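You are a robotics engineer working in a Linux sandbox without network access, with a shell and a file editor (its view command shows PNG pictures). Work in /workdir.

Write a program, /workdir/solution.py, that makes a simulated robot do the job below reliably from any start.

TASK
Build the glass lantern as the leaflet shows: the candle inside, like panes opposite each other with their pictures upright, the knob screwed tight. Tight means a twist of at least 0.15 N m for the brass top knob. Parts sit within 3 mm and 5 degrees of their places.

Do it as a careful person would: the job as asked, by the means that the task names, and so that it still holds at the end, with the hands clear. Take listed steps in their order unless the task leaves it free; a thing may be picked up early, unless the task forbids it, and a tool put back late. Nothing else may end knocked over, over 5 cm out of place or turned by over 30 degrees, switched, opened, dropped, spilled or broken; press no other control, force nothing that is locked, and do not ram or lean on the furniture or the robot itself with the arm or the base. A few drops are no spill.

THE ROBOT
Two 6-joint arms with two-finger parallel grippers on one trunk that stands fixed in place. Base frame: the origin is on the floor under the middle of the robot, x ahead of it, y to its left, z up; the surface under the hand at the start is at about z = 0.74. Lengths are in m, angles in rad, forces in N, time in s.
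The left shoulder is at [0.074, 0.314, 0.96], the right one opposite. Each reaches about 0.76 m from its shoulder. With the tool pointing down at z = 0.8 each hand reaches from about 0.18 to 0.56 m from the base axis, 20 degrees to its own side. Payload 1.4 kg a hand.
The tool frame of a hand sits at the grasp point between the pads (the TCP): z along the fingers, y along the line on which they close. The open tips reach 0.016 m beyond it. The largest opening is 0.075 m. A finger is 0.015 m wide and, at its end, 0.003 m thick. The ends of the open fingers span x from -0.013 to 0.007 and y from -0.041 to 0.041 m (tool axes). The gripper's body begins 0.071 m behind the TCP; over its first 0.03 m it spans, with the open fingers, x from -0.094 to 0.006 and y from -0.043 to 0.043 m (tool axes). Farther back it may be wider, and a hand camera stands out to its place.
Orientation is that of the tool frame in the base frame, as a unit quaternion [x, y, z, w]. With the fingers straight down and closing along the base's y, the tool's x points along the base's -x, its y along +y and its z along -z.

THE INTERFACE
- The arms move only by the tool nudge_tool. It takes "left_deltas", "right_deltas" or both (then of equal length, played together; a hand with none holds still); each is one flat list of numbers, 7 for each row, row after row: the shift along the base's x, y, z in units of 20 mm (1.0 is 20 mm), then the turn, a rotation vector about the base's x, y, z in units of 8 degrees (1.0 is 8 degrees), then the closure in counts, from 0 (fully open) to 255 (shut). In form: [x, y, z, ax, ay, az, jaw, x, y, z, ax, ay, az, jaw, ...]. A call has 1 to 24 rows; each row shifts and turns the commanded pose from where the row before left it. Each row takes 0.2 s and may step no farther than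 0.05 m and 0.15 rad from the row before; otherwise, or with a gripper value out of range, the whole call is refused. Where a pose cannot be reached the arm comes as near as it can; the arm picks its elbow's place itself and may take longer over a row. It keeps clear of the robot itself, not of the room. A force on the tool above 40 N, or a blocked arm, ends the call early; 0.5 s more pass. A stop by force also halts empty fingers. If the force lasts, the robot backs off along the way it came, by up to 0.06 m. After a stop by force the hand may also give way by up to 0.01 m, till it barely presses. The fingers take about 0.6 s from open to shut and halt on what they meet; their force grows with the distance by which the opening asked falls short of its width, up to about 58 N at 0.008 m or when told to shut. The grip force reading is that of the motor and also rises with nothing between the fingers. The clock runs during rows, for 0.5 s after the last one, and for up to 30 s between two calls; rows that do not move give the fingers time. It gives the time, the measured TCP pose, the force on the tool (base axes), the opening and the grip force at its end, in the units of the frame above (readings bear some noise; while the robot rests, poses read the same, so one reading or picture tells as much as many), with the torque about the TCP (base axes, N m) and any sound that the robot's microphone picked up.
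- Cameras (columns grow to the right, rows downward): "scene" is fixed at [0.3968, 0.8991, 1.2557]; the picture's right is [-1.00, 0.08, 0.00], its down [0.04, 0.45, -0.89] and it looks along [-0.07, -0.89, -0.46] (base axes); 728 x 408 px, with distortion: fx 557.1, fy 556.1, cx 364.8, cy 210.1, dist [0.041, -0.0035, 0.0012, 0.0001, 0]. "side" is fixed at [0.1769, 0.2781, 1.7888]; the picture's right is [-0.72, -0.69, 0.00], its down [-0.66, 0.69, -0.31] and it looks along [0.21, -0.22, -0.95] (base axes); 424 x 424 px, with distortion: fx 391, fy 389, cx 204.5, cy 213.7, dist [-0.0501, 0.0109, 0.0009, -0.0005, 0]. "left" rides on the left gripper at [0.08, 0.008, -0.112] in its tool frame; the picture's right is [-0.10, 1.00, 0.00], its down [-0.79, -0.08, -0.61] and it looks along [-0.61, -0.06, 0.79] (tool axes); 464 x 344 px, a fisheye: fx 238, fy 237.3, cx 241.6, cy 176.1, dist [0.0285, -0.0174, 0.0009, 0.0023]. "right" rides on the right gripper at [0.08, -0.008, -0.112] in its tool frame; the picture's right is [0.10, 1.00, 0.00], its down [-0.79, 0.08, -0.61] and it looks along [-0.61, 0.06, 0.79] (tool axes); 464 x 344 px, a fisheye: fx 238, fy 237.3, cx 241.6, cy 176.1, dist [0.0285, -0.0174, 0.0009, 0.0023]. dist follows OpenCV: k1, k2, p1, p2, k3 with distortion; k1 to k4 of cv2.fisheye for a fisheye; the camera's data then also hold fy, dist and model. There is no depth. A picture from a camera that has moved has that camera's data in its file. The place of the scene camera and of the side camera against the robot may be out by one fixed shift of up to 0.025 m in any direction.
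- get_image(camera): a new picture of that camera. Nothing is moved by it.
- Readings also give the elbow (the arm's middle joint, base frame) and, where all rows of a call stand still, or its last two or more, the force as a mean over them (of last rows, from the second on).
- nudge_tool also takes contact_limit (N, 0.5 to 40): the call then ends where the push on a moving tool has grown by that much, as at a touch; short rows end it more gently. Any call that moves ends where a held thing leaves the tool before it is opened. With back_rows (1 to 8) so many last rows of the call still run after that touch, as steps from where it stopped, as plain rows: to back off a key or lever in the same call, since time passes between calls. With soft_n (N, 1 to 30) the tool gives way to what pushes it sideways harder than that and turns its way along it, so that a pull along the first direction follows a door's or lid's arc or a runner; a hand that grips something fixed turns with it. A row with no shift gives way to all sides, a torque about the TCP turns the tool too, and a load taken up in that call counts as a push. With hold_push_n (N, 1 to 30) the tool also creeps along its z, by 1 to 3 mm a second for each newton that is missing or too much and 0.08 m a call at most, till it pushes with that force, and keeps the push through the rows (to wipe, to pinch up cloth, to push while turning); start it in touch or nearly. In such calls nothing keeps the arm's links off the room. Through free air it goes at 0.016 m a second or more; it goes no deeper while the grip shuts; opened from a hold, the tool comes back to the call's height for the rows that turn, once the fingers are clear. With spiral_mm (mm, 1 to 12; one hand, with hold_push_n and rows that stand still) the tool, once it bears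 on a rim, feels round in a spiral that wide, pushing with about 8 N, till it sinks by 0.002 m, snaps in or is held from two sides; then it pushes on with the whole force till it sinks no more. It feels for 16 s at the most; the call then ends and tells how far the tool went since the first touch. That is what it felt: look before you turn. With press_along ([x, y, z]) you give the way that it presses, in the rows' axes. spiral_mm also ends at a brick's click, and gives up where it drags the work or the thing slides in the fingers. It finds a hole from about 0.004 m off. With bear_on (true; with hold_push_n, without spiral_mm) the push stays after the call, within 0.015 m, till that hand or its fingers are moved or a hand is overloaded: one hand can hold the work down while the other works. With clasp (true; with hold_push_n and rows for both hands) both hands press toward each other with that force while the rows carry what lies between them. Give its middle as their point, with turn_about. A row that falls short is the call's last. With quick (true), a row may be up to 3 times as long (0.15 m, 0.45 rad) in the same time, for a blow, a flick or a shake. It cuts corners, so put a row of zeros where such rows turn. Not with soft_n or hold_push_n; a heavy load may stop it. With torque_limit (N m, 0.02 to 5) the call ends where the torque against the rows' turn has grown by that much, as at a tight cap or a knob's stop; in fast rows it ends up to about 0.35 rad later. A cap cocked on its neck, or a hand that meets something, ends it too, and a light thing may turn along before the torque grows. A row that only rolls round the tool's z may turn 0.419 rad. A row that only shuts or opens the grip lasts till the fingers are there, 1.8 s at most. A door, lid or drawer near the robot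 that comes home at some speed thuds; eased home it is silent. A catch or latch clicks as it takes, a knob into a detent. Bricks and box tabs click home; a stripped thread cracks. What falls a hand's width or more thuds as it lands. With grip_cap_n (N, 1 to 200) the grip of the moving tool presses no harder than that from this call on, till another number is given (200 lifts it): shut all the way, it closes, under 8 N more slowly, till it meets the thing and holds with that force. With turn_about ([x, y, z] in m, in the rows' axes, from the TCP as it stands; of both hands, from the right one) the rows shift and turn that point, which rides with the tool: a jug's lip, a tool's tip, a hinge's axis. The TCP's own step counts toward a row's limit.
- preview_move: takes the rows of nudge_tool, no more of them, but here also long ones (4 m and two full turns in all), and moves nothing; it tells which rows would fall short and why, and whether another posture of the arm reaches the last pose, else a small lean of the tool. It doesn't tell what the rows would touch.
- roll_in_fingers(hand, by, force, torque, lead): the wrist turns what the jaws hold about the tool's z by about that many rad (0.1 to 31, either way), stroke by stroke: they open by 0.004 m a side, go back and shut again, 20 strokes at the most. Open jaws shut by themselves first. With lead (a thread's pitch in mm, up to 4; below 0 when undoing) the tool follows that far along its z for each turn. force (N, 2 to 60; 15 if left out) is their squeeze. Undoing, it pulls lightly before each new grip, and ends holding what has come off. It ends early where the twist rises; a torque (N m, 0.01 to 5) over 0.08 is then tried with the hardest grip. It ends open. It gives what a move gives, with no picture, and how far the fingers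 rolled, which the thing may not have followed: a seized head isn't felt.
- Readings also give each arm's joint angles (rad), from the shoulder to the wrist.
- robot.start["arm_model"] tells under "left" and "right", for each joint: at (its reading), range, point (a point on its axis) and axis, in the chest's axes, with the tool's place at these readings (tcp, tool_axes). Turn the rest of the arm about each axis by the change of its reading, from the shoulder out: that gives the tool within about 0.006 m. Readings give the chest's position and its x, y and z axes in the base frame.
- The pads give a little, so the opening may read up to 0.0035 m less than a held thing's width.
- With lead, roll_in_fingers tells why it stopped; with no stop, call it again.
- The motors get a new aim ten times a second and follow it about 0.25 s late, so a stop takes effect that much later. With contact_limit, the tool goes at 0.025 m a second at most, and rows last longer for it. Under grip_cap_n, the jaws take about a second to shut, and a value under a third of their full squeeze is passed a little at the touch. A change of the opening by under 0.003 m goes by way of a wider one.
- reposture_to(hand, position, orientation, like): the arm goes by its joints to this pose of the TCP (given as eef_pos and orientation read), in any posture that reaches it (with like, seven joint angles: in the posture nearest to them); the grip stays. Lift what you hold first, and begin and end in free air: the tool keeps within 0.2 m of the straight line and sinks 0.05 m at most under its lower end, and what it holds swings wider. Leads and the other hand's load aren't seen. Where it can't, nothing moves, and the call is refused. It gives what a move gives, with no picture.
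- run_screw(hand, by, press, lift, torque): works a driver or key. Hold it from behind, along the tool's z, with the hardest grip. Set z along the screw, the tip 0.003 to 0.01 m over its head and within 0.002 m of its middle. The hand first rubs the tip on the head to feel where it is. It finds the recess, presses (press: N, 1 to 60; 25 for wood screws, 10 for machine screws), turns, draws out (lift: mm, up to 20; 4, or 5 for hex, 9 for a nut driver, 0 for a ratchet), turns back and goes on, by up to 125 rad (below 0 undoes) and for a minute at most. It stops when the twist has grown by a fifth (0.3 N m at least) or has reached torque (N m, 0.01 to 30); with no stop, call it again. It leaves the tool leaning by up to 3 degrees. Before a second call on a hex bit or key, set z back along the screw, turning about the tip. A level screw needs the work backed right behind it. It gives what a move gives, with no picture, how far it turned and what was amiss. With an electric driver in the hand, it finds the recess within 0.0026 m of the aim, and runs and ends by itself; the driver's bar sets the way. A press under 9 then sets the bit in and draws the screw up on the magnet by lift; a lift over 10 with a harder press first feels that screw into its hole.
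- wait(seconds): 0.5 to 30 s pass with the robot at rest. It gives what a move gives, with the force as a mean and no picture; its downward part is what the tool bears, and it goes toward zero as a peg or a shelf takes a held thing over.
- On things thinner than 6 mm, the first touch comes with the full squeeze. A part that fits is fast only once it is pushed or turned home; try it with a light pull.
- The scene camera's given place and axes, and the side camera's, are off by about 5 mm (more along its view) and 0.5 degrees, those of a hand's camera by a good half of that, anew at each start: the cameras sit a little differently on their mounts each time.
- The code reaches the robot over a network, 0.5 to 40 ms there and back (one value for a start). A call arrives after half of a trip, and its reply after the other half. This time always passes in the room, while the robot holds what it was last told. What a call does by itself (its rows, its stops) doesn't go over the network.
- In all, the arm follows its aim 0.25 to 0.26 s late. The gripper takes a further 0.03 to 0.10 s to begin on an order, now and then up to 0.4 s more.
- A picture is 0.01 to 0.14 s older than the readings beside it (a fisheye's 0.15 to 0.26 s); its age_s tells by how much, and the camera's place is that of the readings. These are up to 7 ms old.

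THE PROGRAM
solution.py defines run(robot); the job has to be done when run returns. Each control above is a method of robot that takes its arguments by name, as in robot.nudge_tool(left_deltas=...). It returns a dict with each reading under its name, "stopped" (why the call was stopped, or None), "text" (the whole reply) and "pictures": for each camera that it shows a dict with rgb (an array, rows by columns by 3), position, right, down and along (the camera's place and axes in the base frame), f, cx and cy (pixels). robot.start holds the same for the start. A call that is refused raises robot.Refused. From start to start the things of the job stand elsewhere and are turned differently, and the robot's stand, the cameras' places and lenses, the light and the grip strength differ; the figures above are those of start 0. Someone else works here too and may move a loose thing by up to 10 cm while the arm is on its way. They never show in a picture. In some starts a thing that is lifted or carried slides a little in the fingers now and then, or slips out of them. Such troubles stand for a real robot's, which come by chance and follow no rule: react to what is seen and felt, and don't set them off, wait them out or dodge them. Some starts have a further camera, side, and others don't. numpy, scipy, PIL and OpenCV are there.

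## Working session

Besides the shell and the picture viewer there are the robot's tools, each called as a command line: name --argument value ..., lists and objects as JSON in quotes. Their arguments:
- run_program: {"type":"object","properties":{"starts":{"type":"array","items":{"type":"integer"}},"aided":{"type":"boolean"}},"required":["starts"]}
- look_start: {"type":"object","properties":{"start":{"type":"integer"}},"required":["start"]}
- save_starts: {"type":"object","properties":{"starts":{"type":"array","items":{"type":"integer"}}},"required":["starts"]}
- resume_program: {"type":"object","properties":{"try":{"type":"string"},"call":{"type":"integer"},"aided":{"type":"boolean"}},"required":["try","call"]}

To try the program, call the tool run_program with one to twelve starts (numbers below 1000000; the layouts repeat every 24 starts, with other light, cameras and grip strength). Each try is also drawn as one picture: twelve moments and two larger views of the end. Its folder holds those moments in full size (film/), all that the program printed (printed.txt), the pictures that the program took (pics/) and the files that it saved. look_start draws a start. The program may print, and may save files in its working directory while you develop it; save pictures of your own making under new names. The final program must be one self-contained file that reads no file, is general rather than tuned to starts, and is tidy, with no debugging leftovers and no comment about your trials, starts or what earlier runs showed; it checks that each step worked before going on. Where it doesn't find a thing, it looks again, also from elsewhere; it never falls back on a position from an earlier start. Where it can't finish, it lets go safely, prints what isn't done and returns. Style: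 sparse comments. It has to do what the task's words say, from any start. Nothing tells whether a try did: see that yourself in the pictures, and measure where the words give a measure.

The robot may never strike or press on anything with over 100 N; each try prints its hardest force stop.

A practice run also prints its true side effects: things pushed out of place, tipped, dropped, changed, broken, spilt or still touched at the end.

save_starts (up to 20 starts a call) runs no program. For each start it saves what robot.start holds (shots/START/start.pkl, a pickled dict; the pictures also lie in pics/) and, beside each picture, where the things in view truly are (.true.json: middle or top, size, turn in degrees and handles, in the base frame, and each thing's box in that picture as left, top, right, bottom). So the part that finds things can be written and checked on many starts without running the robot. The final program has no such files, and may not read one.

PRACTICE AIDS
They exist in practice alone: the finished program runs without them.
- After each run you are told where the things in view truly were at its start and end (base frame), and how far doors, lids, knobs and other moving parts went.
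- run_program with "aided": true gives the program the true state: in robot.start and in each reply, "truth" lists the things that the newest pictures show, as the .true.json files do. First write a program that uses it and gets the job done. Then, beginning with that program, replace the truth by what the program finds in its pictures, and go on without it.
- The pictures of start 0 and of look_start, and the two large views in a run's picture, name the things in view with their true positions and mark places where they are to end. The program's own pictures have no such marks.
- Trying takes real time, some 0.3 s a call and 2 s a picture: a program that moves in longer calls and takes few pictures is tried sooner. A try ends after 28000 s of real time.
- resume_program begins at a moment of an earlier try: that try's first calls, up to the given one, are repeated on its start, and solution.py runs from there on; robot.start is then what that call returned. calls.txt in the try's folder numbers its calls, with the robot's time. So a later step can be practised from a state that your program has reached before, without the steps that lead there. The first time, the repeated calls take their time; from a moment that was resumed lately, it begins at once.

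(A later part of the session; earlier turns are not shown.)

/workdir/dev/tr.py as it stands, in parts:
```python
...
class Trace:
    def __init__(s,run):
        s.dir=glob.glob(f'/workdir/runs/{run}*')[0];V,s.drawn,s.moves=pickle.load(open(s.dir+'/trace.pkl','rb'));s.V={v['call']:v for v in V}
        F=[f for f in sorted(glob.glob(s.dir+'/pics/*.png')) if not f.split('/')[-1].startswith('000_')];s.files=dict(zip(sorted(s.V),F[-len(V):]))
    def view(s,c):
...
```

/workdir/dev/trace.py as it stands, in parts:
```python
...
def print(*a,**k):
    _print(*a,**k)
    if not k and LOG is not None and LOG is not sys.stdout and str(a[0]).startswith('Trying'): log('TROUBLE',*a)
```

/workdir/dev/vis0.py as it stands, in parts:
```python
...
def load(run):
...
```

View /workdir/v/a.png

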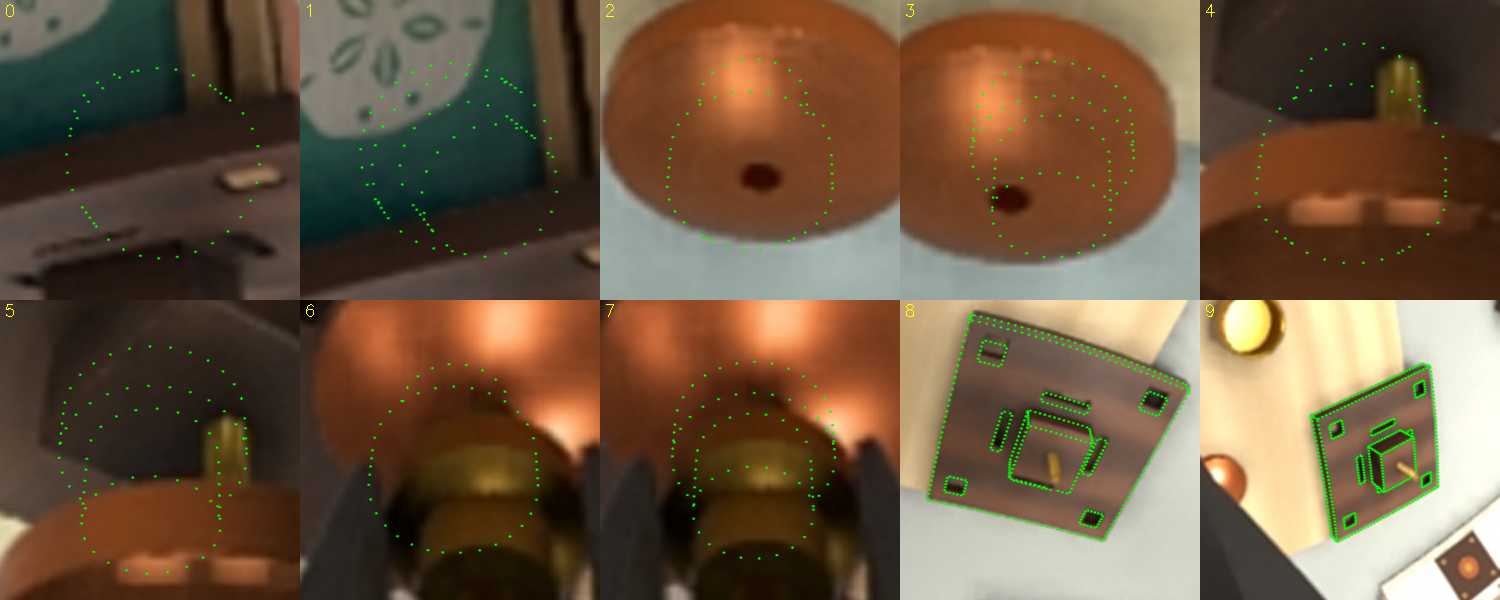

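```bash
cd /workdir; ls runs/037_start58/pics/*.png | wc -l; ls runs/037_start58/pics/*.png | sed -n '1,6p;$p'; python -c "
import pickle;V=pickle.load(open('runs/037_start58/trace.pkl','rb'))[0];print(len(V))"; du -sh runs; df -h /workdir | tail -1
```

```text
382
runs/037_start58/pics/000_left.png
runs/037_start58/pics/000_right.png
runs/037_start58/pics/000_scene.png
runs/037_start58/pics/000_side.png
runs/037_start58/pics/004_left.png
runs/037_start58/pics/006_left.png
runs/037_start58/pics/999_left.png
378
2.9G	runs
/dev/vda        252G  4.5G   77G   6% /
```

```bash
cd /workdir; sed -i "s|F=\[f for f in sorted(glob.glob(s.dir+'/pics/\*.png'))|F=[f for f in sorted(glob.glob(s.dir+'/pics/*.png'),key=lambda f:int(f.split('/')[-1].split('_')[0]))|" dev/tr.py; sed -i '/^for r in(/,/test(t,\[V/d' /tmp/inv.py; OMP_NUM_THREADS=1 python /tmp/inv.py
```

```text
[604, 606] knob up 0.45 0.84 inv 0.58 0.95
[608] knob up 0.54 0.84 inv 0.72 0.95
[625] knob up 0.43 0.84 inv 0.68 0.93
[718] knob up 0.39 0.78 inv 0.75 0.94
```

View /workdir/v/a.png

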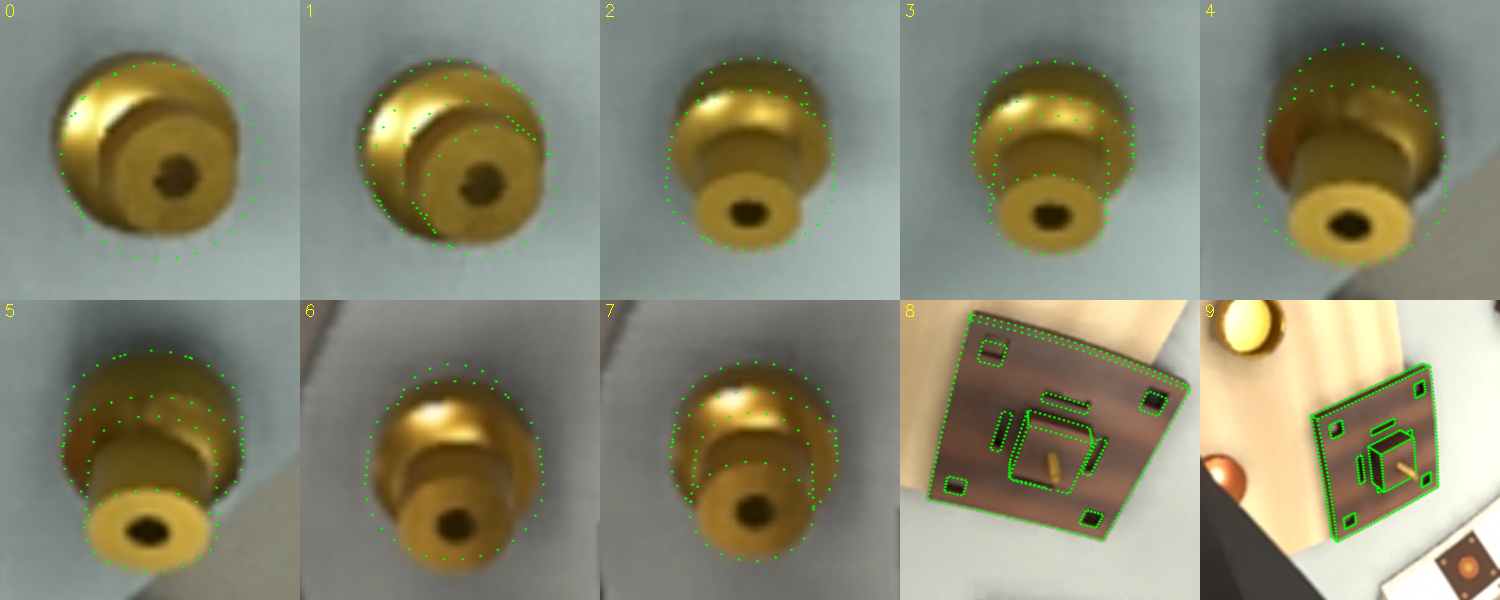

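```bash
cd /workdir; wc -l src/*.py; ls dev; ls runs | tail -15
```

```text
   199 src/a_geom.py
   176 src/b_shape.py
   216 src/c_view.py
   162 src/d_arm.py
    63 src/e_calib.py
   159 src/f_find.py
   270 src/g_bench.py
   212 src/h_hands.py
   272 src/i_fit.py
   212 src/j_job.py
  1941 total
cal0.py
cal_24.pkl
cal_25.pkl
cal_26.pkl
cal_27.pkl
cal_28.pkl
cal_29.pkl
cal_30.pkl
cal_31.pkl
cal_32.pkl
cal_33.pkl
cal_34.pkl
cal_35.pkl
cfg.json
col.pkl
col.py
e1.py
e2.py
e3.py
e4.py
ed.py
fake.py
find1.py
grips.py
harness.py
k1.py
kin.py
lg.sh
lib.py
masks.py
mk.sh
model.py
model2.py
mont.py
mv.py
pfit.py
posts.py
replay.py
s1.pkl
s2.pkl
sight.py
sm.sh
states
sv_24
sv_25
sv_26
sv_27
sv_28
sv_29
sv_30
sv_31
sv_32
sv_33
sv_34
sv_35
tr.py
trace.py
vis0.py
x1.py
x2.py
x3.py
xbase.py
036_start61
036_start62
036_start63
037_start55
037_start58
037_start60
037_start64
037_start65
037_start66
037_start67
037_start68
037_start69
037_start70
037_start71
037_start72
```

```bash
cd /workdir; cat src/a_geom.py src/b_shape.py
```

```text
"""Builds the glass lantern: cup, candle, posts, panes, roof, cowl and knob."""
import collections
import contextlib
import functools
import itertools

import cv2
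import numpy as np
from scipy.spatial import ConvexHull
from scipy.spatial.transform import Rotation

# ---------------------------------------------------------------- geometry

X, Y, Z = np.eye(3)
DOWN = np.diag([-1.0, 1.0, -1.0])
TABLE = 0.74
rad = np.radians
norm = np.linalg.norm


class Trouble(Exception):
    """A step that did not work out."""


def rx(a):
    c, s = np.cos(a), np.sin(a)
    return np.array([[1, 0, 0], [0, c, -s], [0, s, c]])


def ry(a):
    c, s = np.cos(a), np.sin(a)
    return np.array([[c, 0, s], [0, 1, 0], [-s, 0, c]])


def rz(a):
    c, s = np.cos(a), np.sin(a)
    return np.array([[c, -s, 0], [s, c, 0], [0, 0, 1]])


def rot(v):
    return cv2.Rodrigues(np.array(v, float))[0]


def rotvec(R):
    return Rotation.from_matrix(R).as_rotvec()


def skew(v):
    return np.array([[0, -v[2], v[1]], [v[2], 0, -v[0]], [-v[1], v[0], 0]])


def unit(v):
    return v / (norm(v, axis=-1, keepdims=True) + 1e-12)


def pose(R=np.eye(3), p=0):
    T = np.eye(4)
    T[:3, :3], T[:3, 3] = R, p
    return T


def shift(*p):
    return pose(p=p)


def inv(T):
    return pose(T[:3, :3].T, -T[:3, :3].T @ T[:3, 3])


def apply(T, points):
    return points @ T[:3, :3].T + T[:3, 3]


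def twist(x):
    return pose(rot(x[3:]), x[:3])


def untwist(T):
    return np.r_[T[:3, 3], rotvec(T[:3, :3])]


def adjoint(T):
    A = np.zeros((6, 6))
    A[:3, :3] = A[3:, 3:] = T[:3, :3]
    A[:3, 3:] = skew(T[:3, 3]) @ T[:3, :3]
    return A


def blend(A, B, t):
    turn = rotvec(B[:3, :3] @ A[:3, :3].T)
    return pose(rot(t * turn) @ A[:3, :3], A[:3, 3] + t * (B[:3, 3] - A[:3, 3]))


def lean(T):
    return float(np.arccos(np.clip(T[2, 2], -1, 1)))


def heading(T):
    return np.arctan2(T[1, 0] - T[0, 1], T[0, 0] + T[1, 1])


def levelled(T):
    return pose(rz(heading(T)), T[:3, 3])


def turns(count):
    return [pose(rz(2 * np.pi * k / count)) for k in range(count)]


def aligned(T, other, folds):
    """T, turned by its own symmetry so that it points most nearly like the other pose."""
    angle, step = heading(inv(T) @ other), 2 * np.pi / folds
    return T @ pose(rz(angle if folds > 4 else step * round(angle / step)))


def corners(lo, hi):
    return np.array(list(itertools.product(*zip(lo, hi))), float)


class Solid:
    """A convex body, kept as its bounding planes."""

    def __init__(self, points):
        self.points = np.array(points, float)
        planes = np.unique(ConvexHull(self.points).equations.round(6), axis=0)
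        self.normals, self.offsets = planes[:, :3], planes[:, 3]
        self.centre = self.points.mean(0)
        self.radius = norm(self.points - self.centre, axis=1).max()

    def distance(self, points):
        return (points @ self.normals.T + self.offsets).max(1)

    def rind(self, step):
        """Points on the edges and faces, about one step apart."""
        rows = [self.points]
        for a, b, c in self.points[ConvexHull(self.points).simplices]:
            n = int(2 * max(norm(a - b), norm(b - c), norm(c - a)) / step) + 1
            rows += [a + (b - a) * i / n + np.outer(np.arange(n + 1 - i), c - a) / n for i in range(n + 1)]
        rows = np.vstack(rows)
        return rows[np.unique(np.round(rows / step), axis=0, return_index=True)[1]]

    def hides(self, points, eye, grow):
        start = points @ self.normals.T + self.offsets - grow
        end = self.normals @ eye + self.offsets - grow
        t = start / (start - end + 1e-12)
        enter = np.where(start > end, t, 0).max(1).clip(0)
        leave = np.where(start < end, t, 1).min(1).clip(None, 1)
        return enter < leave


# ---------------------------------------------------------------- kinematics

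UPPER, FORE, FORE_ANGLE = 0.264, np.hypot(0.245, 0.06), np.arctan2(0.06, 0.245)
WRIST = np.array([0.044, 0, 0.1663])
LOWEST = np.array([-1.5, -1.2, 0.3, -1.536, 0.4, -2.059])
HIGHEST = np.array([1.5, 1.7, 2.9, 1.536, 2.74, 2.059])


def chain(side, q):
    """Joint points, joint axes and tool pose; side is 1 for the left arm, -1 for the right."""
    R = rz(-side * q[0])
    base = np.array([0.06, 0.3 * side, 0.96])
    shoulder = base + 0.02 * R[:, 0]
    elbow = shoulder + R @ ry(q[1]) @ [0, 0, UPPER]
    pitch = elbow + R @ ry(q[1] + q[2] - np.pi / 2) @ [0.245, 0, 0.06]
    P = R @ ry(q[1] + q[2] + q[3] - np.pi)
    wrist = pitch - 0.074 * P[:, 2]
    Q = P @ rx(side * (q[4] - np.pi / 2))
    tool = Q @ rz(side * q[5]) @ DOWN
    axes = np.array([-side * Z, R[:, 1], R[:, 1], R[:, 1], side * P[:, 0], side * Q[:, 2]])
    return np.array([base, shoulder, elbow, pitch, wrist, wrist]), axes, pose(tool, wrist + tool @ WRIST)


def joints_for(side, T):
    """Joint angles for a tool pose; out of reach, the elbow comes out nearly straight."""
    R = T[:3, :3]
    w = T[:3, 3] - R @ WRIST - [0.06, 0.3 * side, 0.96]
    yaw = np.arctan2(w[1], w[0])
    M = rz(-yaw) @ R @ DOWN
    phi = np.arctan2(M[0, 2], M[2, 2])
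    r, z = np.hypot(w[0], w[1]) - 0.02 + 0.074 * np.sin(phi), w[2] + 0.074 * np.cos(phi)
    span = np.hypot(r, z)
    bend = np.arccos(min(0.993, max(-1, (span ** 2 - UPPER ** 2 - FORE ** 2) / (2 * UPPER * FORE))))
    lift = np.arctan2(r, z) - np.arctan2(FORE * np.sin(bend), UPPER + FORE * np.cos(bend))
    return np.array([-side * yaw, lift, bend + FORE_ANGLE, phi + np.pi - lift - bend - FORE_ANGLE,
                     np.pi / 2 - side * np.arcsin(min(1, max(-1, M[1, 2]))), side * np.arctan2(M[1, 0], M[1, 1])])


def leeway(q):
    """How far the joints keep from their limits and the elbow from being stretched."""
    return min((q - LOWEST).min(), (HIGHEST - q).min(), q[2] - 0.5)


def sag_torques(side, q):
    points, axes, tool = chain(side, q)
    places = np.array([points[1:3].mean(0), points[2:4].mean(0), points[4], apply(tool, np.array([-0.04, 0, -0.11]))])
    carried = np.array([[0, 0, 0, 0], [1.4, 1, 0.5, 1], [0, 1, 0.5, 1], [0, 0, 0.5, 1], [0, 0, 0, 1], [0, 0, 0, 1]])
    lever = carried @ places - carried.sum(1)[:, None] * points
    return 9.81 * (axes[:, 1] * lever[:, 0] - axes[:, 0] * lever[:, 1])


# ---------------------------------------------------------------- shapes

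class Shape:
    """Edges, skin and convex bodies of a part, with z along its upright axis."""

    def __init__(self, colour, folds):
        self.colour, self.folds = colour, folds
        self.edges, self.skin = np.zeros((0, 13)), np.zeros((0, 6))
        self.solids, self.cones, self.wells = [], [], []

    def line(self, a, b, face, other=None, step=0.004, sharp=True):
        """An edge between two faces; one that is not sharp shows only as an outline."""
        a, b = np.array(a, float), np.array(b, float)
        count = max(2, round(norm(b - a) / step))
        trim = min(0.0015 / norm(b - a), 0.25)
        rest = np.r_[unit(b - a), face, face if other is None else other, sharp]
        self.edges = np.vstack([self.edges] + [np.r_[a + t * (b - a), rest] for t in np.linspace(trim, 1 - trim, count)])

    def box(self, lo, hi, step=0.004, drawn=True):
        lo, hi = np.array(lo, float), np.array(hi, float)
        self.solids.append(Solid(corners(lo, hi)))
        axes = np.eye(3)
        for i, j, k in ((0, 1, 2), (1, 2, 0), (2, 0, 1)):
            across = [np.linspace(lo[n], hi[n], 2 * max(2, int((hi[n] - lo[n]) / 0.008)) + 1)[1::2] for n in (j, k)]
            for side, level in ((-1, lo[i]), (1, hi[i])):
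                points = [np.r_[level * axes[i] + u * axes[j] + v * axes[k], side * axes[i]] for u, v in itertools.product(*across)]
                self.skin = np.vstack([self.skin, points])
            for a, b in itertools.product((-1, 1), repeat=2) if drawn else ():
                p = (hi if a > 0 else lo) * axes[j] + (hi if b > 0 else lo) * axes[k]
                self.line(p + lo * axes[i], p + hi * axes[i], a * axes[j], b * axes[k], step)

    def opening(self, x, y, z, a, b):
        rim = [(x - a, y - b, z), (x + a, y - b, z), (x + a, y + b, z), (x - a, y + b, z)]
        for i in range(4):
            self.line(rim[i - 1], rim[i], Z, step=0.003)

    def ring(self, r, z, below=(0, 1), above=(0, 1), sharp=True):
        count = int(np.clip(2 * np.pi * r / 0.003, 12, 48))
        rows = [np.r_[R @ [r, 0, z], R @ Y, R @ [below[0], 0, below[1]], R @ [above[0], 0, above[1]], sharp]
                for R in map(rz, np.arange(count) * 2 * np.pi / count)]
        self.edges = np.vstack([self.edges, rows])

    def well(self, r, floor, top):
        self.ring(r, top)
        self.wells.append((top, np.array([np.r_[S[:3, :3] @ [r, 0, floor], S[:3, 1], 0, 0, 0] for S in turns(48)])))

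    def lathe(self, profile, sharp):
        """A convex turned body from (radius, height) pairs; sharp lists the pairs that are creases."""
        profile = np.array(profile, float)
        along = unit(np.diff(profile, axis=0))
        faces = np.vstack([[0, -1], along[:, ::-1] * [1, -1], [0, 1]])
        spokes = [rz(a) for a in np.arange(16) * np.pi / 8]
        self.solids.append(Solid([R @ [r, 0, z] for r, z in profile for R in spokes]))
        for i, (r, z) in enumerate(profile):
            self.ring(r, z, faces[i], faces[i + 1], i in sharp)
        self.cones += [(a, b, n) for a, b, n in zip(profile, profile[1:], faces[1:]) if norm(b - a) > 0.004]
        closed = np.vstack([[0, profile[0, 1]], profile, [0, profile[-1, 1]]])
        for a, b, n in zip(closed, closed[1:], faces):
            count = max(1, round(norm(b - a) / 0.007))
            for r, z in a + np.outer(np.arange(count) + 0.5, b - a) / count:
                self.skin = np.vstack([self.skin] + [np.r_[R @ [r, 0, z], R @ [n[0], 0, n[1]]] for R in spokes])

    def unhidden(self, points, eye):
        return ~np.any([solid.hides(points, eye, -3e-4) for solid in self.solids] + [np.zeros(len(points))], axis=0)

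    def contour(self, eye):
        """Points and directions of the edges that show from the eye, and the way out of the shape at its outline."""
        sight = unit(eye - self.edges[:, :3])
        facing = np.c_[(sight * self.edges[:, 6:9]).sum(1), (sight * self.edges[:, 9:12]).sum(1)]
        outline = facing.min(1) < 0.03
        rows = np.c_[self.edges[:, :6], (self.edges[:, 6:9] + self.edges[:, 9:12]) * outline[:, None]]
        rows = [rows[(facing.max(1) > 0.03) & ((self.edges[:, 12] > 0) | outline)]]
        for a, b, n in self.cones:
            cosine = (n[0] * a[0] - n[1] * (eye[2] - a[1])) / (n[0] * np.hypot(*eye[:2]) + 1e-12)
            for side in (-1, 1) if abs(cosine) < 0.97 else ():
                R = rz(np.arctan2(eye[1], eye[0]) + side * np.arccos(cosine))
                start, span = R @ [a[0], 0, a[1]], R @ [b[0] - a[0], 0, b[1] - a[1]]
                count = round(norm(span) / 0.0025)
                rows += [np.r_[start + span * (k + 0.5) / count, unit(span), R @ [n[0], 0, n[1]]] for k in range(count)]
        rows = np.vstack(rows)
        rows = [rows[self.unhidden(rows[:, :3], eye)]]
        for top, floor in self.wells if eye[2] > 0.05 else ():
            passing = floor[:, :2] + (eye[:2] - floor[:, :2]) * (top - floor[0, 2]) / (eye[2] - floor[0, 2])
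            rows.append(floor[norm(passing, axis=1) < floor[0, 0] - 0.001])
        points, directions, faces = np.hsplit(np.vstack(rows), 3)
        out = unit(np.cross(directions, eye - points))
        out *= np.sign((out * faces).sum(1))[:, None]
        return points, directions, out * self.unhidden(2 * (points + 0.002 * out) - eye, eye)[:, None]

    def surface(self, eye, upward):
        """Points that show the part's own colour; the flanks of wax take that of their surroundings."""
        facing = (unit(eye - self.skin[:, :3]) * self.skin[:, 3:]).sum(1)
        points = self.skin[(facing > 0.45) & (self.skin[:, 3:] @ upward > 0.5) if self.colour == 'wax' else facing > 0.3, :3]
        points = points[::len(points) // 250 + 1]
        return points[self.unhidden(points, eye)]

    def hull(self):
        return np.vstack([solid.points for solid in self.solids])

    def rind(self):
        return np.vstack([solid.rind(0.008) for solid in self.solids])

    def bounds(self):
        return self.hull.min(0), self.hull.max(0)

    @property
    def middle(self):
        return np.mean(self.bounds, 0)


def plinth_shape():
    shape = Shape('dark', 4)
    shape.box((-0.07, -0.07, 0.0016), (0.07, 0.07, 0.026))
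    shape.well(0.0268, 0.014, 0.026)
    for x, y in itertools.product((-0.05, 0.05), repeat=2):
        shape.opening(x, y, 0.026, 0.0068, 0.0068)
    return shape


def roof_shape():
    shape = Shape('dark', 4)
    shape.box((-0.067, -0.067, 0.0009), (0.067, 0.067, 0.012))
    shape.box((-0.0199, -0.0199, 0.012), (0.0199, 0.0199, 0.032), step=0.003)
    shape.box((-0.003, -0.003, 0.032), (0.003, 0.003, 0.058), drawn=False)
    for x, y in itertools.product((-0.05, 0.05), repeat=2):
        shape.opening(x, y, 0.012, 0.0068, 0.0068)
    for side in (-0.0312, 0.0312):
        shape.opening(side, 0, 0.012, 0.0032, 0.0146)
        shape.opening(0, side, 0.012, 0.0146, 0.0032)
    return shape


def post_shape():
    shape = Shape('wood', 4)
    half, groove, tenon = 0.0089, 0.0023, 0.0057
    shape.box((-half, -half, 0), (half, half, 0.12), drawn=False)
    for R in map(rz, np.arange(4) * np.pi / 2):
        shape.line(R @ [half, half, 0], R @ [half, half, 0.12], R @ X, R @ Y, step=0.006)
        for side in (-1, 1):
            shape.line(R @ [half, side * groove, 0], R @ [half, side * groove, 0.12], R @ X, step=0.006)
            for z, end in ((0, -Z), (0.12, Z)):
                shape.line(R @ [half, side * groove, z], R @ [half, side * half, z], R @ X, end, step=0.002)
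        for z, end in ((-0.0107, -Z), (0.1307, Z)):
            shape.line(R @ [tenon, -0.005, z], R @ [tenon, 0.005, z], R @ X, end, step=0.002, sharp=False)
    shape.box((-tenon, -tenon, -0.0107), (tenon, tenon, 0.1307), drawn=False)
    return shape


def slab_shape(colour, x, y, foot, top, step):
    shape = Shape(colour, 2)
    shape.box((-x, -y, foot), (x, y, top), step)
    return shape


def round_shape(colour, *pieces):
    shape = Shape(colour, 24)
    for profile, sharp in pieces:
        shape.lathe(profile, sharp)
    return shape


PLINTH, ROOF, POST = plinth_shape(), roof_shape(), post_shape()
RACK, BOARD = (slab_shape('board', 0.135, 0.12, 0.001, top, 0.006) for top in (0.018, 0.012))
PANES = [slab_shape(colour, 0.044, 0.0015, 0, 0.118, 0.004) for colour in ('orange', 'green')]
CANDLE = round_shape('wax', ([(0.0202, 0), (0.0202, 0.0365)], [0, 1]))
KNOB = round_shape('brass', ([(0.0098, 0), (0.0098, 0.0145)], [0]), ([(0.014, 0.0145), (0.014, 0.024), (0.011, 0.0275)], [0]))
COWL = round_shape('copper', ([(0.0279, 0), (0.0279, 0.0098), (0.008, 0.016)], [0, 1]))
COWL.ring(0.0035, 0.016)
CUP = round_shape('brass', ([(0.026, 0), (0.026, 0.024)], [1]))
CUP.edges = CUP.edges[CUP.edges[:, 2] > 0]  # the mirroring wall hides its foot
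CUP.well(0.0228, 0.0035, 0.024)
```

```bash
cd /workdir; cat src/c_view.py src/d_arm.py
```

```text
# ---------------------------------------------------------------- pictures

# Ranges of hue (degrees), saturation and brightness, as logarithms against the table's colour.
COLOURS = {
    'dark': [((-10, 37), (0.09, 0.5), (-2.6, -0.45)), ((-10, 55), (0.09, 0.7), (-2.6, -1.2))],
    'wood': [((44, 58), (0.33, 0.58), (-1.5, -0.25)), ((42, 58), (0.33, 0.7), (-2.0, -0.9))],
    'board': [((48, 80), (0.19, 0.32), (-0.7, 0.5))],
    'copper': [((29, 50), (0.5, 1.1), (-1.6, 0.4))],
    'brass': [((62, 90), (0.42, 2.0), (-1.8, 0.6))],
    'wax': [((35, 100), (0.035, 0.16), (-0.1, 0.7)), ((48, 100), (0.05, 0.18), (-0.6, 0.7))],
    'orange': [((-20, 47), (0.48, 1.2), (-1.4, 0.1)), ((-50, 45), (0.12, 1.2), (-2.4, -0.9))],
    'green': [((92, 230), (0.12, 1.0), (-1.4, 0.1)), ((75, 260), (0.06, 1.0), (-2.4, -0.8))],
    'table': [((-180, 360), (-1, 0.035), (-0.6, 0.3))],
}


def within(value, limits, soft):
    return np.clip(np.minimum(value - limits[0], limits[1] - value) / soft + 1, 0, 1)


def chroma(rgb):
    level = np.log(cv2.GaussianBlur(rgb.astype(np.float32), (0, 0), 0.7) + 12)
    return level[..., :2] - level[..., 1:], level[..., 1]


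def hidden(points, eye, things, blockers=()):
    """Which points the things, or further (solids, pose, growth) triples, hide from the eye."""
    result, rays = np.zeros(len(points), bool), unit(points - eye)
    for solids, T, grow in list(blockers) + [(thing.shape.solids, thing.pose, 5e-4) for thing in things]:
        back = inv(T)
        for solid in solids:
            towards = apply(T, solid.centre) - eye
            near = ~result & (rays @ towards > np.sqrt(max(0, towards @ towards - (solid.radius + 2 * grow) ** 2)) - 1e-9)
            near |= norm(towards) < solid.radius + 2 * grow
            if near.any():
                result[near] |= solid.hides(apply(back, points[near]), apply(back, eye), grow)
    return result


class View:
    """A hand camera's picture, with the camera's pose in the base frame."""

    def __init__(self, picture, arm):
        self.rgb, self.arm, self.q, self.opening = picture['rgb'], arm, arm.q, arm.opening
        self.focal, self.centre = np.array([picture['f'], picture['fy']]), np.array([picture['cx'], picture['cy']])
        self.dist = np.r_[np.array(picture['dist'])[::-1], 1]
        self.masks, self.other_hand = {}, hand_solids(arm.other.tool(), arm.other.opening, own=False)
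        self.place(arm.drift)

    def place(self, drift=np.eye(4)):
        self.drift, self.tool = drift, drift @ self.arm.tool(self.q)
        self.pose = self.tool @ twist(self.arm.errors[12:18]) @ self.arm.mount
        self.eye = self.pose[:3, 3]
        self.blockers = hand_solids(self.tool, self.opening, own=True) + self.other_hand

    def light(self):
        return cv2.GaussianBlur(((self.rgb / 128) ** 2.1 * 128).astype(np.float32), (0, 0), 0.6)

    def tones(self):
        cast, level = chroma(self.rgb)
        white = (self.rgb > [249, 249, 220]).all(2)
        cast = (cast - self.arm.tint) * ~white[..., None]
        saturation = norm(cast, axis=2)
        table = level[(saturation < 0.02) & (level > np.log(120))]
        level = level - (np.percentile(table, 65) if len(table) > 2000 else np.log(200))
        clipped = (self.rgb[..., 0] > 249) & (level < cast[..., 1] - 0.03)
        saturation[clipped] = np.maximum(saturation[clipped], 0.22)
        white &= level > 0.08  # overexposed wax
        cast[white], saturation[white] = (0.04, 0.07), 0.08
        return np.degrees(np.arctan2(cast[..., 1], cast[..., 0]) + 1.5) % 360 - np.degrees(1.5), saturation, level

    def mask(self, colour):
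        """How well each pixel fits the colour, from 0 to 1."""
        if colour not in self.masks:
            hue, saturation, level = self.tones
            fits = [within(hue, a, 5) * within(saturation, b, 0.015 + 0.1 * saturation) * within(level, c, 0.2) for a, b, c in COLOURS[colour]]
            self.masks[colour] = mask = np.max(fits, 0).astype(np.float32)
            if colour in ('brass', 'copper', 'orange', 'green'):  # highlights and pictures belong to them
                outlines = cv2.findContours((mask > 0.5).astype(np.uint8), cv2.RETR_EXTERNAL, cv2.CHAIN_APPROX_SIMPLE)[0]
                cv2.drawContours(mask, outlines, -1, 1.0, cv2.FILLED)
        return self.masks[colour]

    def project(self, points):
        p = (points - self.eye) @ self.pose[:3, :3]
        r = np.hypot(p[..., 0], p[..., 1]) + 1e-12
        angle = np.arctan2(r, p[..., 2])
        bent = angle * np.polyval(self.dist, np.minimum(angle ** 2, 2.0))
        return p[..., :2] * (bent / r)[..., None] * self.focal + self.centre

    def sees(self, points, others=()):
        """Which points lie in the picture and are hidden neither by the hand nor by the other things."""
        size = np.array(self.rgb.shape[1::-1])
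        off = self.project(points) - size / 2
        seen = (abs(off) < size / 2 - 4).all(1) & (norm(off, axis=1) < 245)
        seen[seen] = ~hidden(points[seen], self.eye, others, self.blockers)
        return seen

    @staticmethod
    def sample(image, uv, mode=cv2.INTER_LINEAR):
        uv = uv.astype(np.float32)
        return cv2.remap(image, uv[..., 0], uv[..., 1], mode, borderMode=cv2.BORDER_REPLICATE)

    def edge_near(self, uv, normals, reach, colour, outline):
        """Offset along each (outward) normal to the most likely edge, and how much that edge counts."""
        steps = np.arange(-int(reach) - 4, int(reach) + 4.01, 0.5)
        line = uv[:, None] + steps[None, :, None] * normals[:, None]
        along = normals[:, None, ::-1] * [1, -1]
        profile = sum(self.sample(self.light, line + a * along, cv2.INTER_CUBIC) for a in (-1, 0, 1)) / 3
        slope = norm(profile[:, 4:-2] - profile[:, 2:-4], axis=2)
        before, here, after = slope[:, :-2], slope[:, 1:-1], slope[:, 2:]
        offset = steps[4:-4] + 0.25 * (before - after) / np.minimum(before - 2 * here + after, -1e-6)
        strength = here / np.sqrt(profile[:, 4:-4].mean(2).clip(0) + 25)
        strength = np.minimum(strength, 1.5) * (here > before) * (here >= after) * (strength > 0.25)
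        if colour:
            fits = self.sample(self.mask(colour), line)
            inner, outer = np.maximum(fits[:, :-8], fits[:, 2:-6]), fits[:, 8:]
            strength *= (0.15 + 0.85 * inner) * np.where(outline[:, None], 1 - 0.6 * outer, 0.1 + 0.9 * outer)
        best = np.arange(len(uv)), (strength * np.exp(-0.5 * (offset / reach) ** 2)).argmax(1)
        return np.where(strength[best] > 0, offset[best], 0), np.minimum(strength[best], 1)

    def edge_terms(self, shape, T, reach, others, start):
        """Edge offsets in pixels, their weights and their slopes against a twist of T; the others hide it as at its start."""
        eye = apply(inv(T), self.eye)
        points, directions, out = shape.contour(eye)
        plain = shape is CANDLE or shape in PANES and (reach < 2.5 or abs(unit(eye)[1]) < 0.15)  # their rims have no colour of their own
        colour = None if plain else shape.colour
        seen = self.sees(apply(T, points)) & (out.any(1) | (reach < 4) | plain)
        seen[seen] = ~hidden(apply(start, points[seen]), self.eye, others)
        points, directions, out = points[seen], directions[seen], out[seen]
        if len(points) < 12:
            return np.zeros(0), np.zeros(0), np.zeros((0, 6))
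        uv = self.project(apply(T, points))
        slopes = np.stack([self.project(apply(T, points + 1e-5 * axis)) - uv for axis in np.eye(3)], 2) / 1e-5
        normals = unit(np.einsum('nij,nj->ni', slopes, directions)[:, ::-1] * [1, -1])
        slopes = np.einsum('ni,nij->nj', normals, slopes)
        sign = np.where((slopes * out).sum(1) < 0, -1, 1)[:, None]
        found = self.edge_near(uv, normals * sign, reach, colour, out.any(1))
        return *found, sign * np.c_[slopes, np.cross(points, slopes)]

    def fill(self, shape, T, shifts, others=()):
        """For each shift of the shape: how well its colour fills it and stops at its outline, and how much of it shows."""
        eye = apply(inv(T), self.eye)
        skin, (points, _, out) = shape.surface(eye, T[2, :3]), shape.contour(eye)
        halo = (points + out * 3 * norm(eye) / self.focal[0])[out.any(1)]
        if len(skin) < 8 or not len(halo):
            return np.zeros((2, len(shifts)))
        parts = []
        for points in (skin[::len(skin) // 50 + 1], halo[::len(halo) // 40 + 1]):
            points = apply(T, points) + shifts[:, None]
            seen = self.sees(points.reshape(-1, 3), others).reshape(points.shape[:2])
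            fits = self.sample(self.mask(shape.colour), self.project(points))
            parts += [(fits * seen).sum(1) / (seen.sum(1) + 1e-6), seen.mean(1)]
        return parts[0] - 0.7 * parts[2], np.minimum(parts[1], parts[3])


def table_tint(views):
    """The table's colour cast in one camera: the commonest nearly grey cast on the table's plane."""
    spots, casts = np.array(list(itertools.product(np.arange(0.3, 0.62, 0.01), np.arange(-0.6, 0.6, 0.01), [TABLE]))), []
    for view in views:
        u, v = view.project(spots[view.sees(spots)]).astype(int).T
        casts.append(chroma(view.rgb)[0][v, u][(view.rgb[v, u].max(1) < 250) & (view.rgb[v, u].min(1) > 90)])
    casts = np.vstack(casts)
    tint = max(casts[::len(casts) // 200 + 1], key=lambda cast: (norm(casts - cast, axis=1) < 0.015).sum() * np.exp(-30 * norm(cast - [0, 0.04]) ** 2))
    return np.median(casts[norm(casts - tint, axis=1) < 0.02], 0)


FIXED = (1e-7,) * 6


class Link:
    """An unknown pose, held to its start within the given spread."""

    def __init__(self, start, spread=FIXED, seed=None):
        self.start, self.spread, self.pose = start, np.array(spread), start if seed is None else seed


def adjust(sights, reach):
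    """Fits links to edges. A sight is a view, a shape, the links whose product is its pose, and what may hide it.

    Gives each sight's match and count of edge points, and the information gained on the links."""
    links = list(dict.fromkeys(link for sight in sights for link in sight[2]))
    prior = np.diag(np.concatenate([link.spread for link in links]) ** -2)
    for width in [w for w in (12, 8, 6, 5, 4, 4, 2.5, 2, 1.5, 1, 1) if w <= reach]:
        terms = []
        for k, (view, shape, factors, others) in enumerate(sights):
            T, start = (functools.reduce(np.matmul, poses) for poses in zip(*[(link.pose, link.start) for link in factors]))
            offset, strength, slopes = view.edge_terms(shape, T, width, others, start)
            J, tail = np.zeros((len(offset), len(links), 6)), np.eye(4)
            for link in factors[::-1]:
                J[:, links.index(link)], tail = slopes @ adjoint(inv(tail)), link.pose @ tail
            weight = strength * min(1, 80 / (strength.sum() + 1e-9)) / 0.4 ** 2
            terms.append((offset, strength, weight, J.reshape(len(offset), len(prior)), np.full(len(offset), k)))
        offset, strength, weight, J, owner = map(np.concatenate, zip(*terms))
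        away, step = np.concatenate([untwist(inv(link.start) @ link.pose) for link in links]), np.zeros(len(prior))
        for _ in range(3):
            trust = weight / (1 + ((offset - J @ step) / (0.45 * width)) ** 2)
            info = J.T @ (J * trust[:, None])
            step = np.linalg.solve(info + prior, J.T @ (trust * offset) - prior @ away)
        for link, part in zip(links, step.reshape(-1, 6)):
            link.pose = link.pose @ twist(part)
    hits = np.minimum(2.5 * strength, 1) * np.exp(-0.5 * ((offset - J @ step) / 0.7) ** 2)
    counts = np.bincount(owner, minlength=len(sights))
    return np.bincount(owner, hits, len(sights)) / np.maximum(counts, 1), counts, info


class Fit:
    """One shape's pose fitted to the edges in some views."""

    def __init__(self, views, shape, start, spread, reach=4, others=(), seed=None):
        link = Link(start, spread, seed)
        matches, counts, self.info = adjust([(view, shape, [link], others) for view in views], reach)
        self.pose, self.count, self.match = link.pose, counts.sum(), matches @ counts / max(counts.sum(), 1)


# ---------------------------------------------------------------- arms

# Sections of a finger: z, the far end of its x, and its inner and outer y.
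FINGER = [[(0.016, -0.011, 0, 0.003), (-0.0085, -0.025, 0, 0.0065)],
          [(-0.0085, -0.025, 0, 0.0065), (-0.023, -0.035, 0, 0.012), (-0.05, -0.053, 0, 0.023), (-0.066, -0.066, 0, 0.023)],
          [(0.008, -0.015, 0.002, 0.004), (-0.023, -0.048, 0.002, 0.009)],
          [(-0.023, -0.048, 0.002, 0.009), (-0.046, -0.094, 0.002, 0.016), (-0.066, -0.094, 0.002, 0.023)]]
FINGERS = {side: [Solid([(x, side * y, z) for z, far, *ys in part for x in (far, 0.007) for y in ys]) for part in FINGER] for side in (-1, 1)}
BODY = Solid(corners((-0.094, -0.046, -0.16), (0.01, 0.046, -0.066)))
CAMERA = Solid(corners((0.06, -0.03, -0.145), (0.11, 0.03, -0.1)))
FULL_OPENING = 0.075
FRICTION = np.array([1.6, 5.5, 1.5, 1, 2.6, 2.3]) * 1e-3  # how far each joint stays behind its aim

# What the motors do not read: joint offsets, sag per N m, the camera's twist about the TCP, the whole arm's twist.
USUAL_ERRORS = np.array([0, 0, 0, 0, 0, 0, 0, 1.1, -0.5, 10, 19, 25, 0, 0, 0, 0, -2.5, 0, 0, 0, 2, 0, -19, 0]) * 1e-3
ERROR_SPREAD = np.array([8, 9, 7, 50, 30, 40, 1, 0.4, 0.5, 5, 6, 20, 0.5, 0.6, 0.5, 4, 3.5, 10, 1.2, 1.5, 1, 2.5, 3.5, 1]) * 1e-3


FINGER_RIND = {side: np.vstack([part.rind(step) for part, step in zip(FINGERS[side], (0.005, 0.012, 0.007, 0.01))]) for side in (-1, 1)}
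HAND_RIND = np.vstack([BODY.rind(0.016), CAMERA.rind(0.014)])


def hand_solids(tool, opening, own):
    """What a hand hides from its own camera, or from the other one."""
    fingers = [(FINGERS[side][:2 if own else 4], tool @ shift(0, side * opening / 2, 0), 8e-4 if own else 0.003) for side in (-1, 1)]
    return fingers + [([BODY] if own else [BODY, CAMERA], tool, 0.006)]


def finger_outline(opening):
    shape = Shape(None, 1)
    strokes = [((7.5, 2.5, 11), (7.5, 5.7, -7.5), 8), ((7.5, 10.7, -23), (7.5, 19.8, -45), 8), ((7.5, 22.5, -53), (7.5, 22.3, -64), 4),
               ((-13.1, 0, 8), (-37.9, 0, -30), 14), ((7.5, 0.8, 12.9), (7.5, 2.2, 12.9), 2)]
    for side, (a, b, count) in itertools.product((-1, 1), strokes):
        a, b = ((np.array(p) / 1000 + opening / 2 * Y) * [1, side, 1] for p in (a, b))
        shape.line(a, b, X, step=norm(a - b) / count)
    return shape


class Arm:
    """One arm: its calibration, its motions in true poses, and its camera."""

    drift = np.eye(4)  # brings its view in line with the other arm's while it stands still

    def __init__(self, robot, name):
        self.robot, self.name, self.side = robot, name, 1 if name == 'left' else -1
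        self.set_errors(USUAL_ERRORS)
        self.read(robot.start)
        self.aim = self.goal = self.q
        self.sag, self.drag = np.zeros((2, 6))
        self.parked = self.swept = self.engaged = False
        self.jaw, self.width, self.tint = FULL_OPENING, 0, np.zeros(2)
        self.other = self.held = self.grip = self.plan = self.sighted = None
        self.lens = picture = robot.start['pictures'][name]
        axes = Rotation.from_matrix(np.c_[picture['right'], picture['down'], picture['along']]).as_matrix()
        self.mount = inv(chain(self.side, self.q)[2]) @ pose(axes, picture['position'])

    def read(self, reply):
        self.q = np.delete(reply[self.name + '_joint angles'], 2)
        self.opening = reply[self.name + '_opening']
        self.force, self.torque = np.array(reply[self.name + '_ft_force']), np.array(reply[self.name + '_ft_torque'])

    def set_errors(self, errors):
        self.errors, self.middle = errors, np.array([0.33, 0.3 * self.side, 0.88])
        self.home = joints_for(self.side, pose(DOWN, self.middle)) + errors[:6]
        self.frame = shift(*self.middle) @ twist(errors[18:]) @ shift(*-chain(self.side, self.home)[2][:3, 3])

    def true(self, q):
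        return q + self.errors[:6] + self.errors[6:12] * sag_torques(self.side, q)

    def tool(self, q=None):
        return self.frame @ chain(self.side, self.true(self.q if q is None else q))[2]

    def solve(self, T):
        """The joint readings at which the tool truly has this pose."""
        q = joints_for(self.side, inv(self.frame) @ T) - self.errors[:6]
        return q if leeway(q) < -0.2 else 2 * q + self.errors[:6] - self.true(q)

    def send(self, aims, **options):
        """Runs through joint aims; tells whether all of them were carried out."""
        closure = float(np.clip(255 * (1 - self.jaw / FULL_OPENING), 0, 255))
        rows, reached, self.drift = [], [], np.eye(4)
        for a, b in zip([self.aim] + aims, aims):
            A, B = (chain(self.side, q)[2] for q in (a, b))
            count = int(max(norm((B - A)[:3, 3]) / 0.045, norm(rotvec(B[:3, :3] @ A[:3, :3].T)) / 0.14)) + 1
            rows += [[*(B - A)[:3, 3] / 0.02 / count, *rotvec(B[:3, :3] @ A[:3, :3].T) / rad(8) / count, closure]] * count
            reached += [a + (b - a) * (k + 1) / count for k in range(count)]
        for first in range(0, len(rows), 24):
            reply = self.robot.nudge_tool(**{self.name + '_deltas': np.ravel(rows[first:first + 24]).tolist()}, **options)
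            self.aim = reached[first:first + 24][-1]
            self.read(reply)
            if self.held:
                self.held.pose = self.tool() @ self.grip
            short = reply['stopped'] or 'out of reach' in reply['text']
            if short:
                self.aim = self.goal = self.q
            if short and self.held:
                self.read(self.robot.wait(seconds=1))
            if self.held and (self.opening < 0.4 * self.width or 'left the tool' in reply['text']):
                thing, self.held = self.held, None
                thing.lose('slipped out of the fingers')
            if short:
                return False
        return True

    def follow(self, path, loaded=False, rest=1, **options):
        """Follows joint readings, making up for sag and friction; in contact (loaded), for the sag last seen in free air."""
        if not loaded:
            change = self.aim - self.q - FRICTION * self.drag - self.sag
            self.sag, self.goal = self.sag + change * (0.65 if norm(change) < 0.035 else 1), self.q
        aims = []
        for q in path:
            self.drag, self.goal = np.clip(self.drag + (q - self.goal) / 0.003, -1, 1), q
            aims.append(np.clip(q + self.sag + FRICTION * self.drag, LOWEST, HIGHEST))
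        return self.send(aims + aims[-1:] * rest, **options)

    def line(self, A, B, step):
        turn = norm(rotvec(A[:3, :3].T @ B[:3, :3]))
        count = int(max(norm((B - A)[:3, 3]) / step, turn / min(0.1, 6 * step))) + 1
        poses = [blend(A, B, (k + 1) / count) for k in range(count)]
        solved = [np.clip(self.solve(T), LOWEST, HIGHEST) for T in poses]
        if max(norm(untwist(inv(T) @ self.tool(q)) * [1, 1, 1, 0.1, 0.1, 0.1]) for T, q in zip(poses, solved)) > 0.007:
            raise Trouble('a straight move is out of reach')
        return solved

    def slide(self, T, step=0.01, loaded=False, **options):
        return self.follow(self.line(self.tool(self.goal if loaded else self.q), T, step), loaded, **options)

    def settle(self, T, within=0.001, tip=np.zeros(3)):
        """Corrects until a point of the tool lies where this pose has it; the height matters less."""
        for _ in range(8):
            off = apply(self.tool(), tip) - apply(T, tip)
            if norm(off[:2]) < within and abs(off[2]) < within + 0.001:
                break
            self.slide(T)

    def set_jaw(self, opening, **options):
        self.jaw = opening
        self.send([self.aim] * 3, **options)

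    def look(self):
        return View(self.robot.get_image(camera=self.name)['pictures'][self.name], self)

    def foresee(self, q):
        """The view that the camera would have at these joint readings, with the jaws open."""
        view = View(self.lens, self)
        view.q, view.opening = q, self.opening if self.held else FULL_OPENING
        view.place()
        return view

    def find_fingers(self, views):
        """Corrects the camera's place on the hand by where the fingers show."""
        offsets = []
        for view in views:
            view.blockers, shape = [], finger_outline(view.opening)
            fits = [Fit([view], shape, view.tool, [0.003] * 3 + [1e-5] * 3, 6, seed=view.tool @ shift(x, y, 0))
                    for x in (-0.004, 0, 0.004) for y in (-0.002, 0.002)]
            offsets.append((inv(view.tool) @ max(fits, key=lambda fit: fit.match).pose)[:3, 3])
        self.mount = shift(*-np.median(offsets, 0)) @ self.mount
        for view in views:
            view.place()
```

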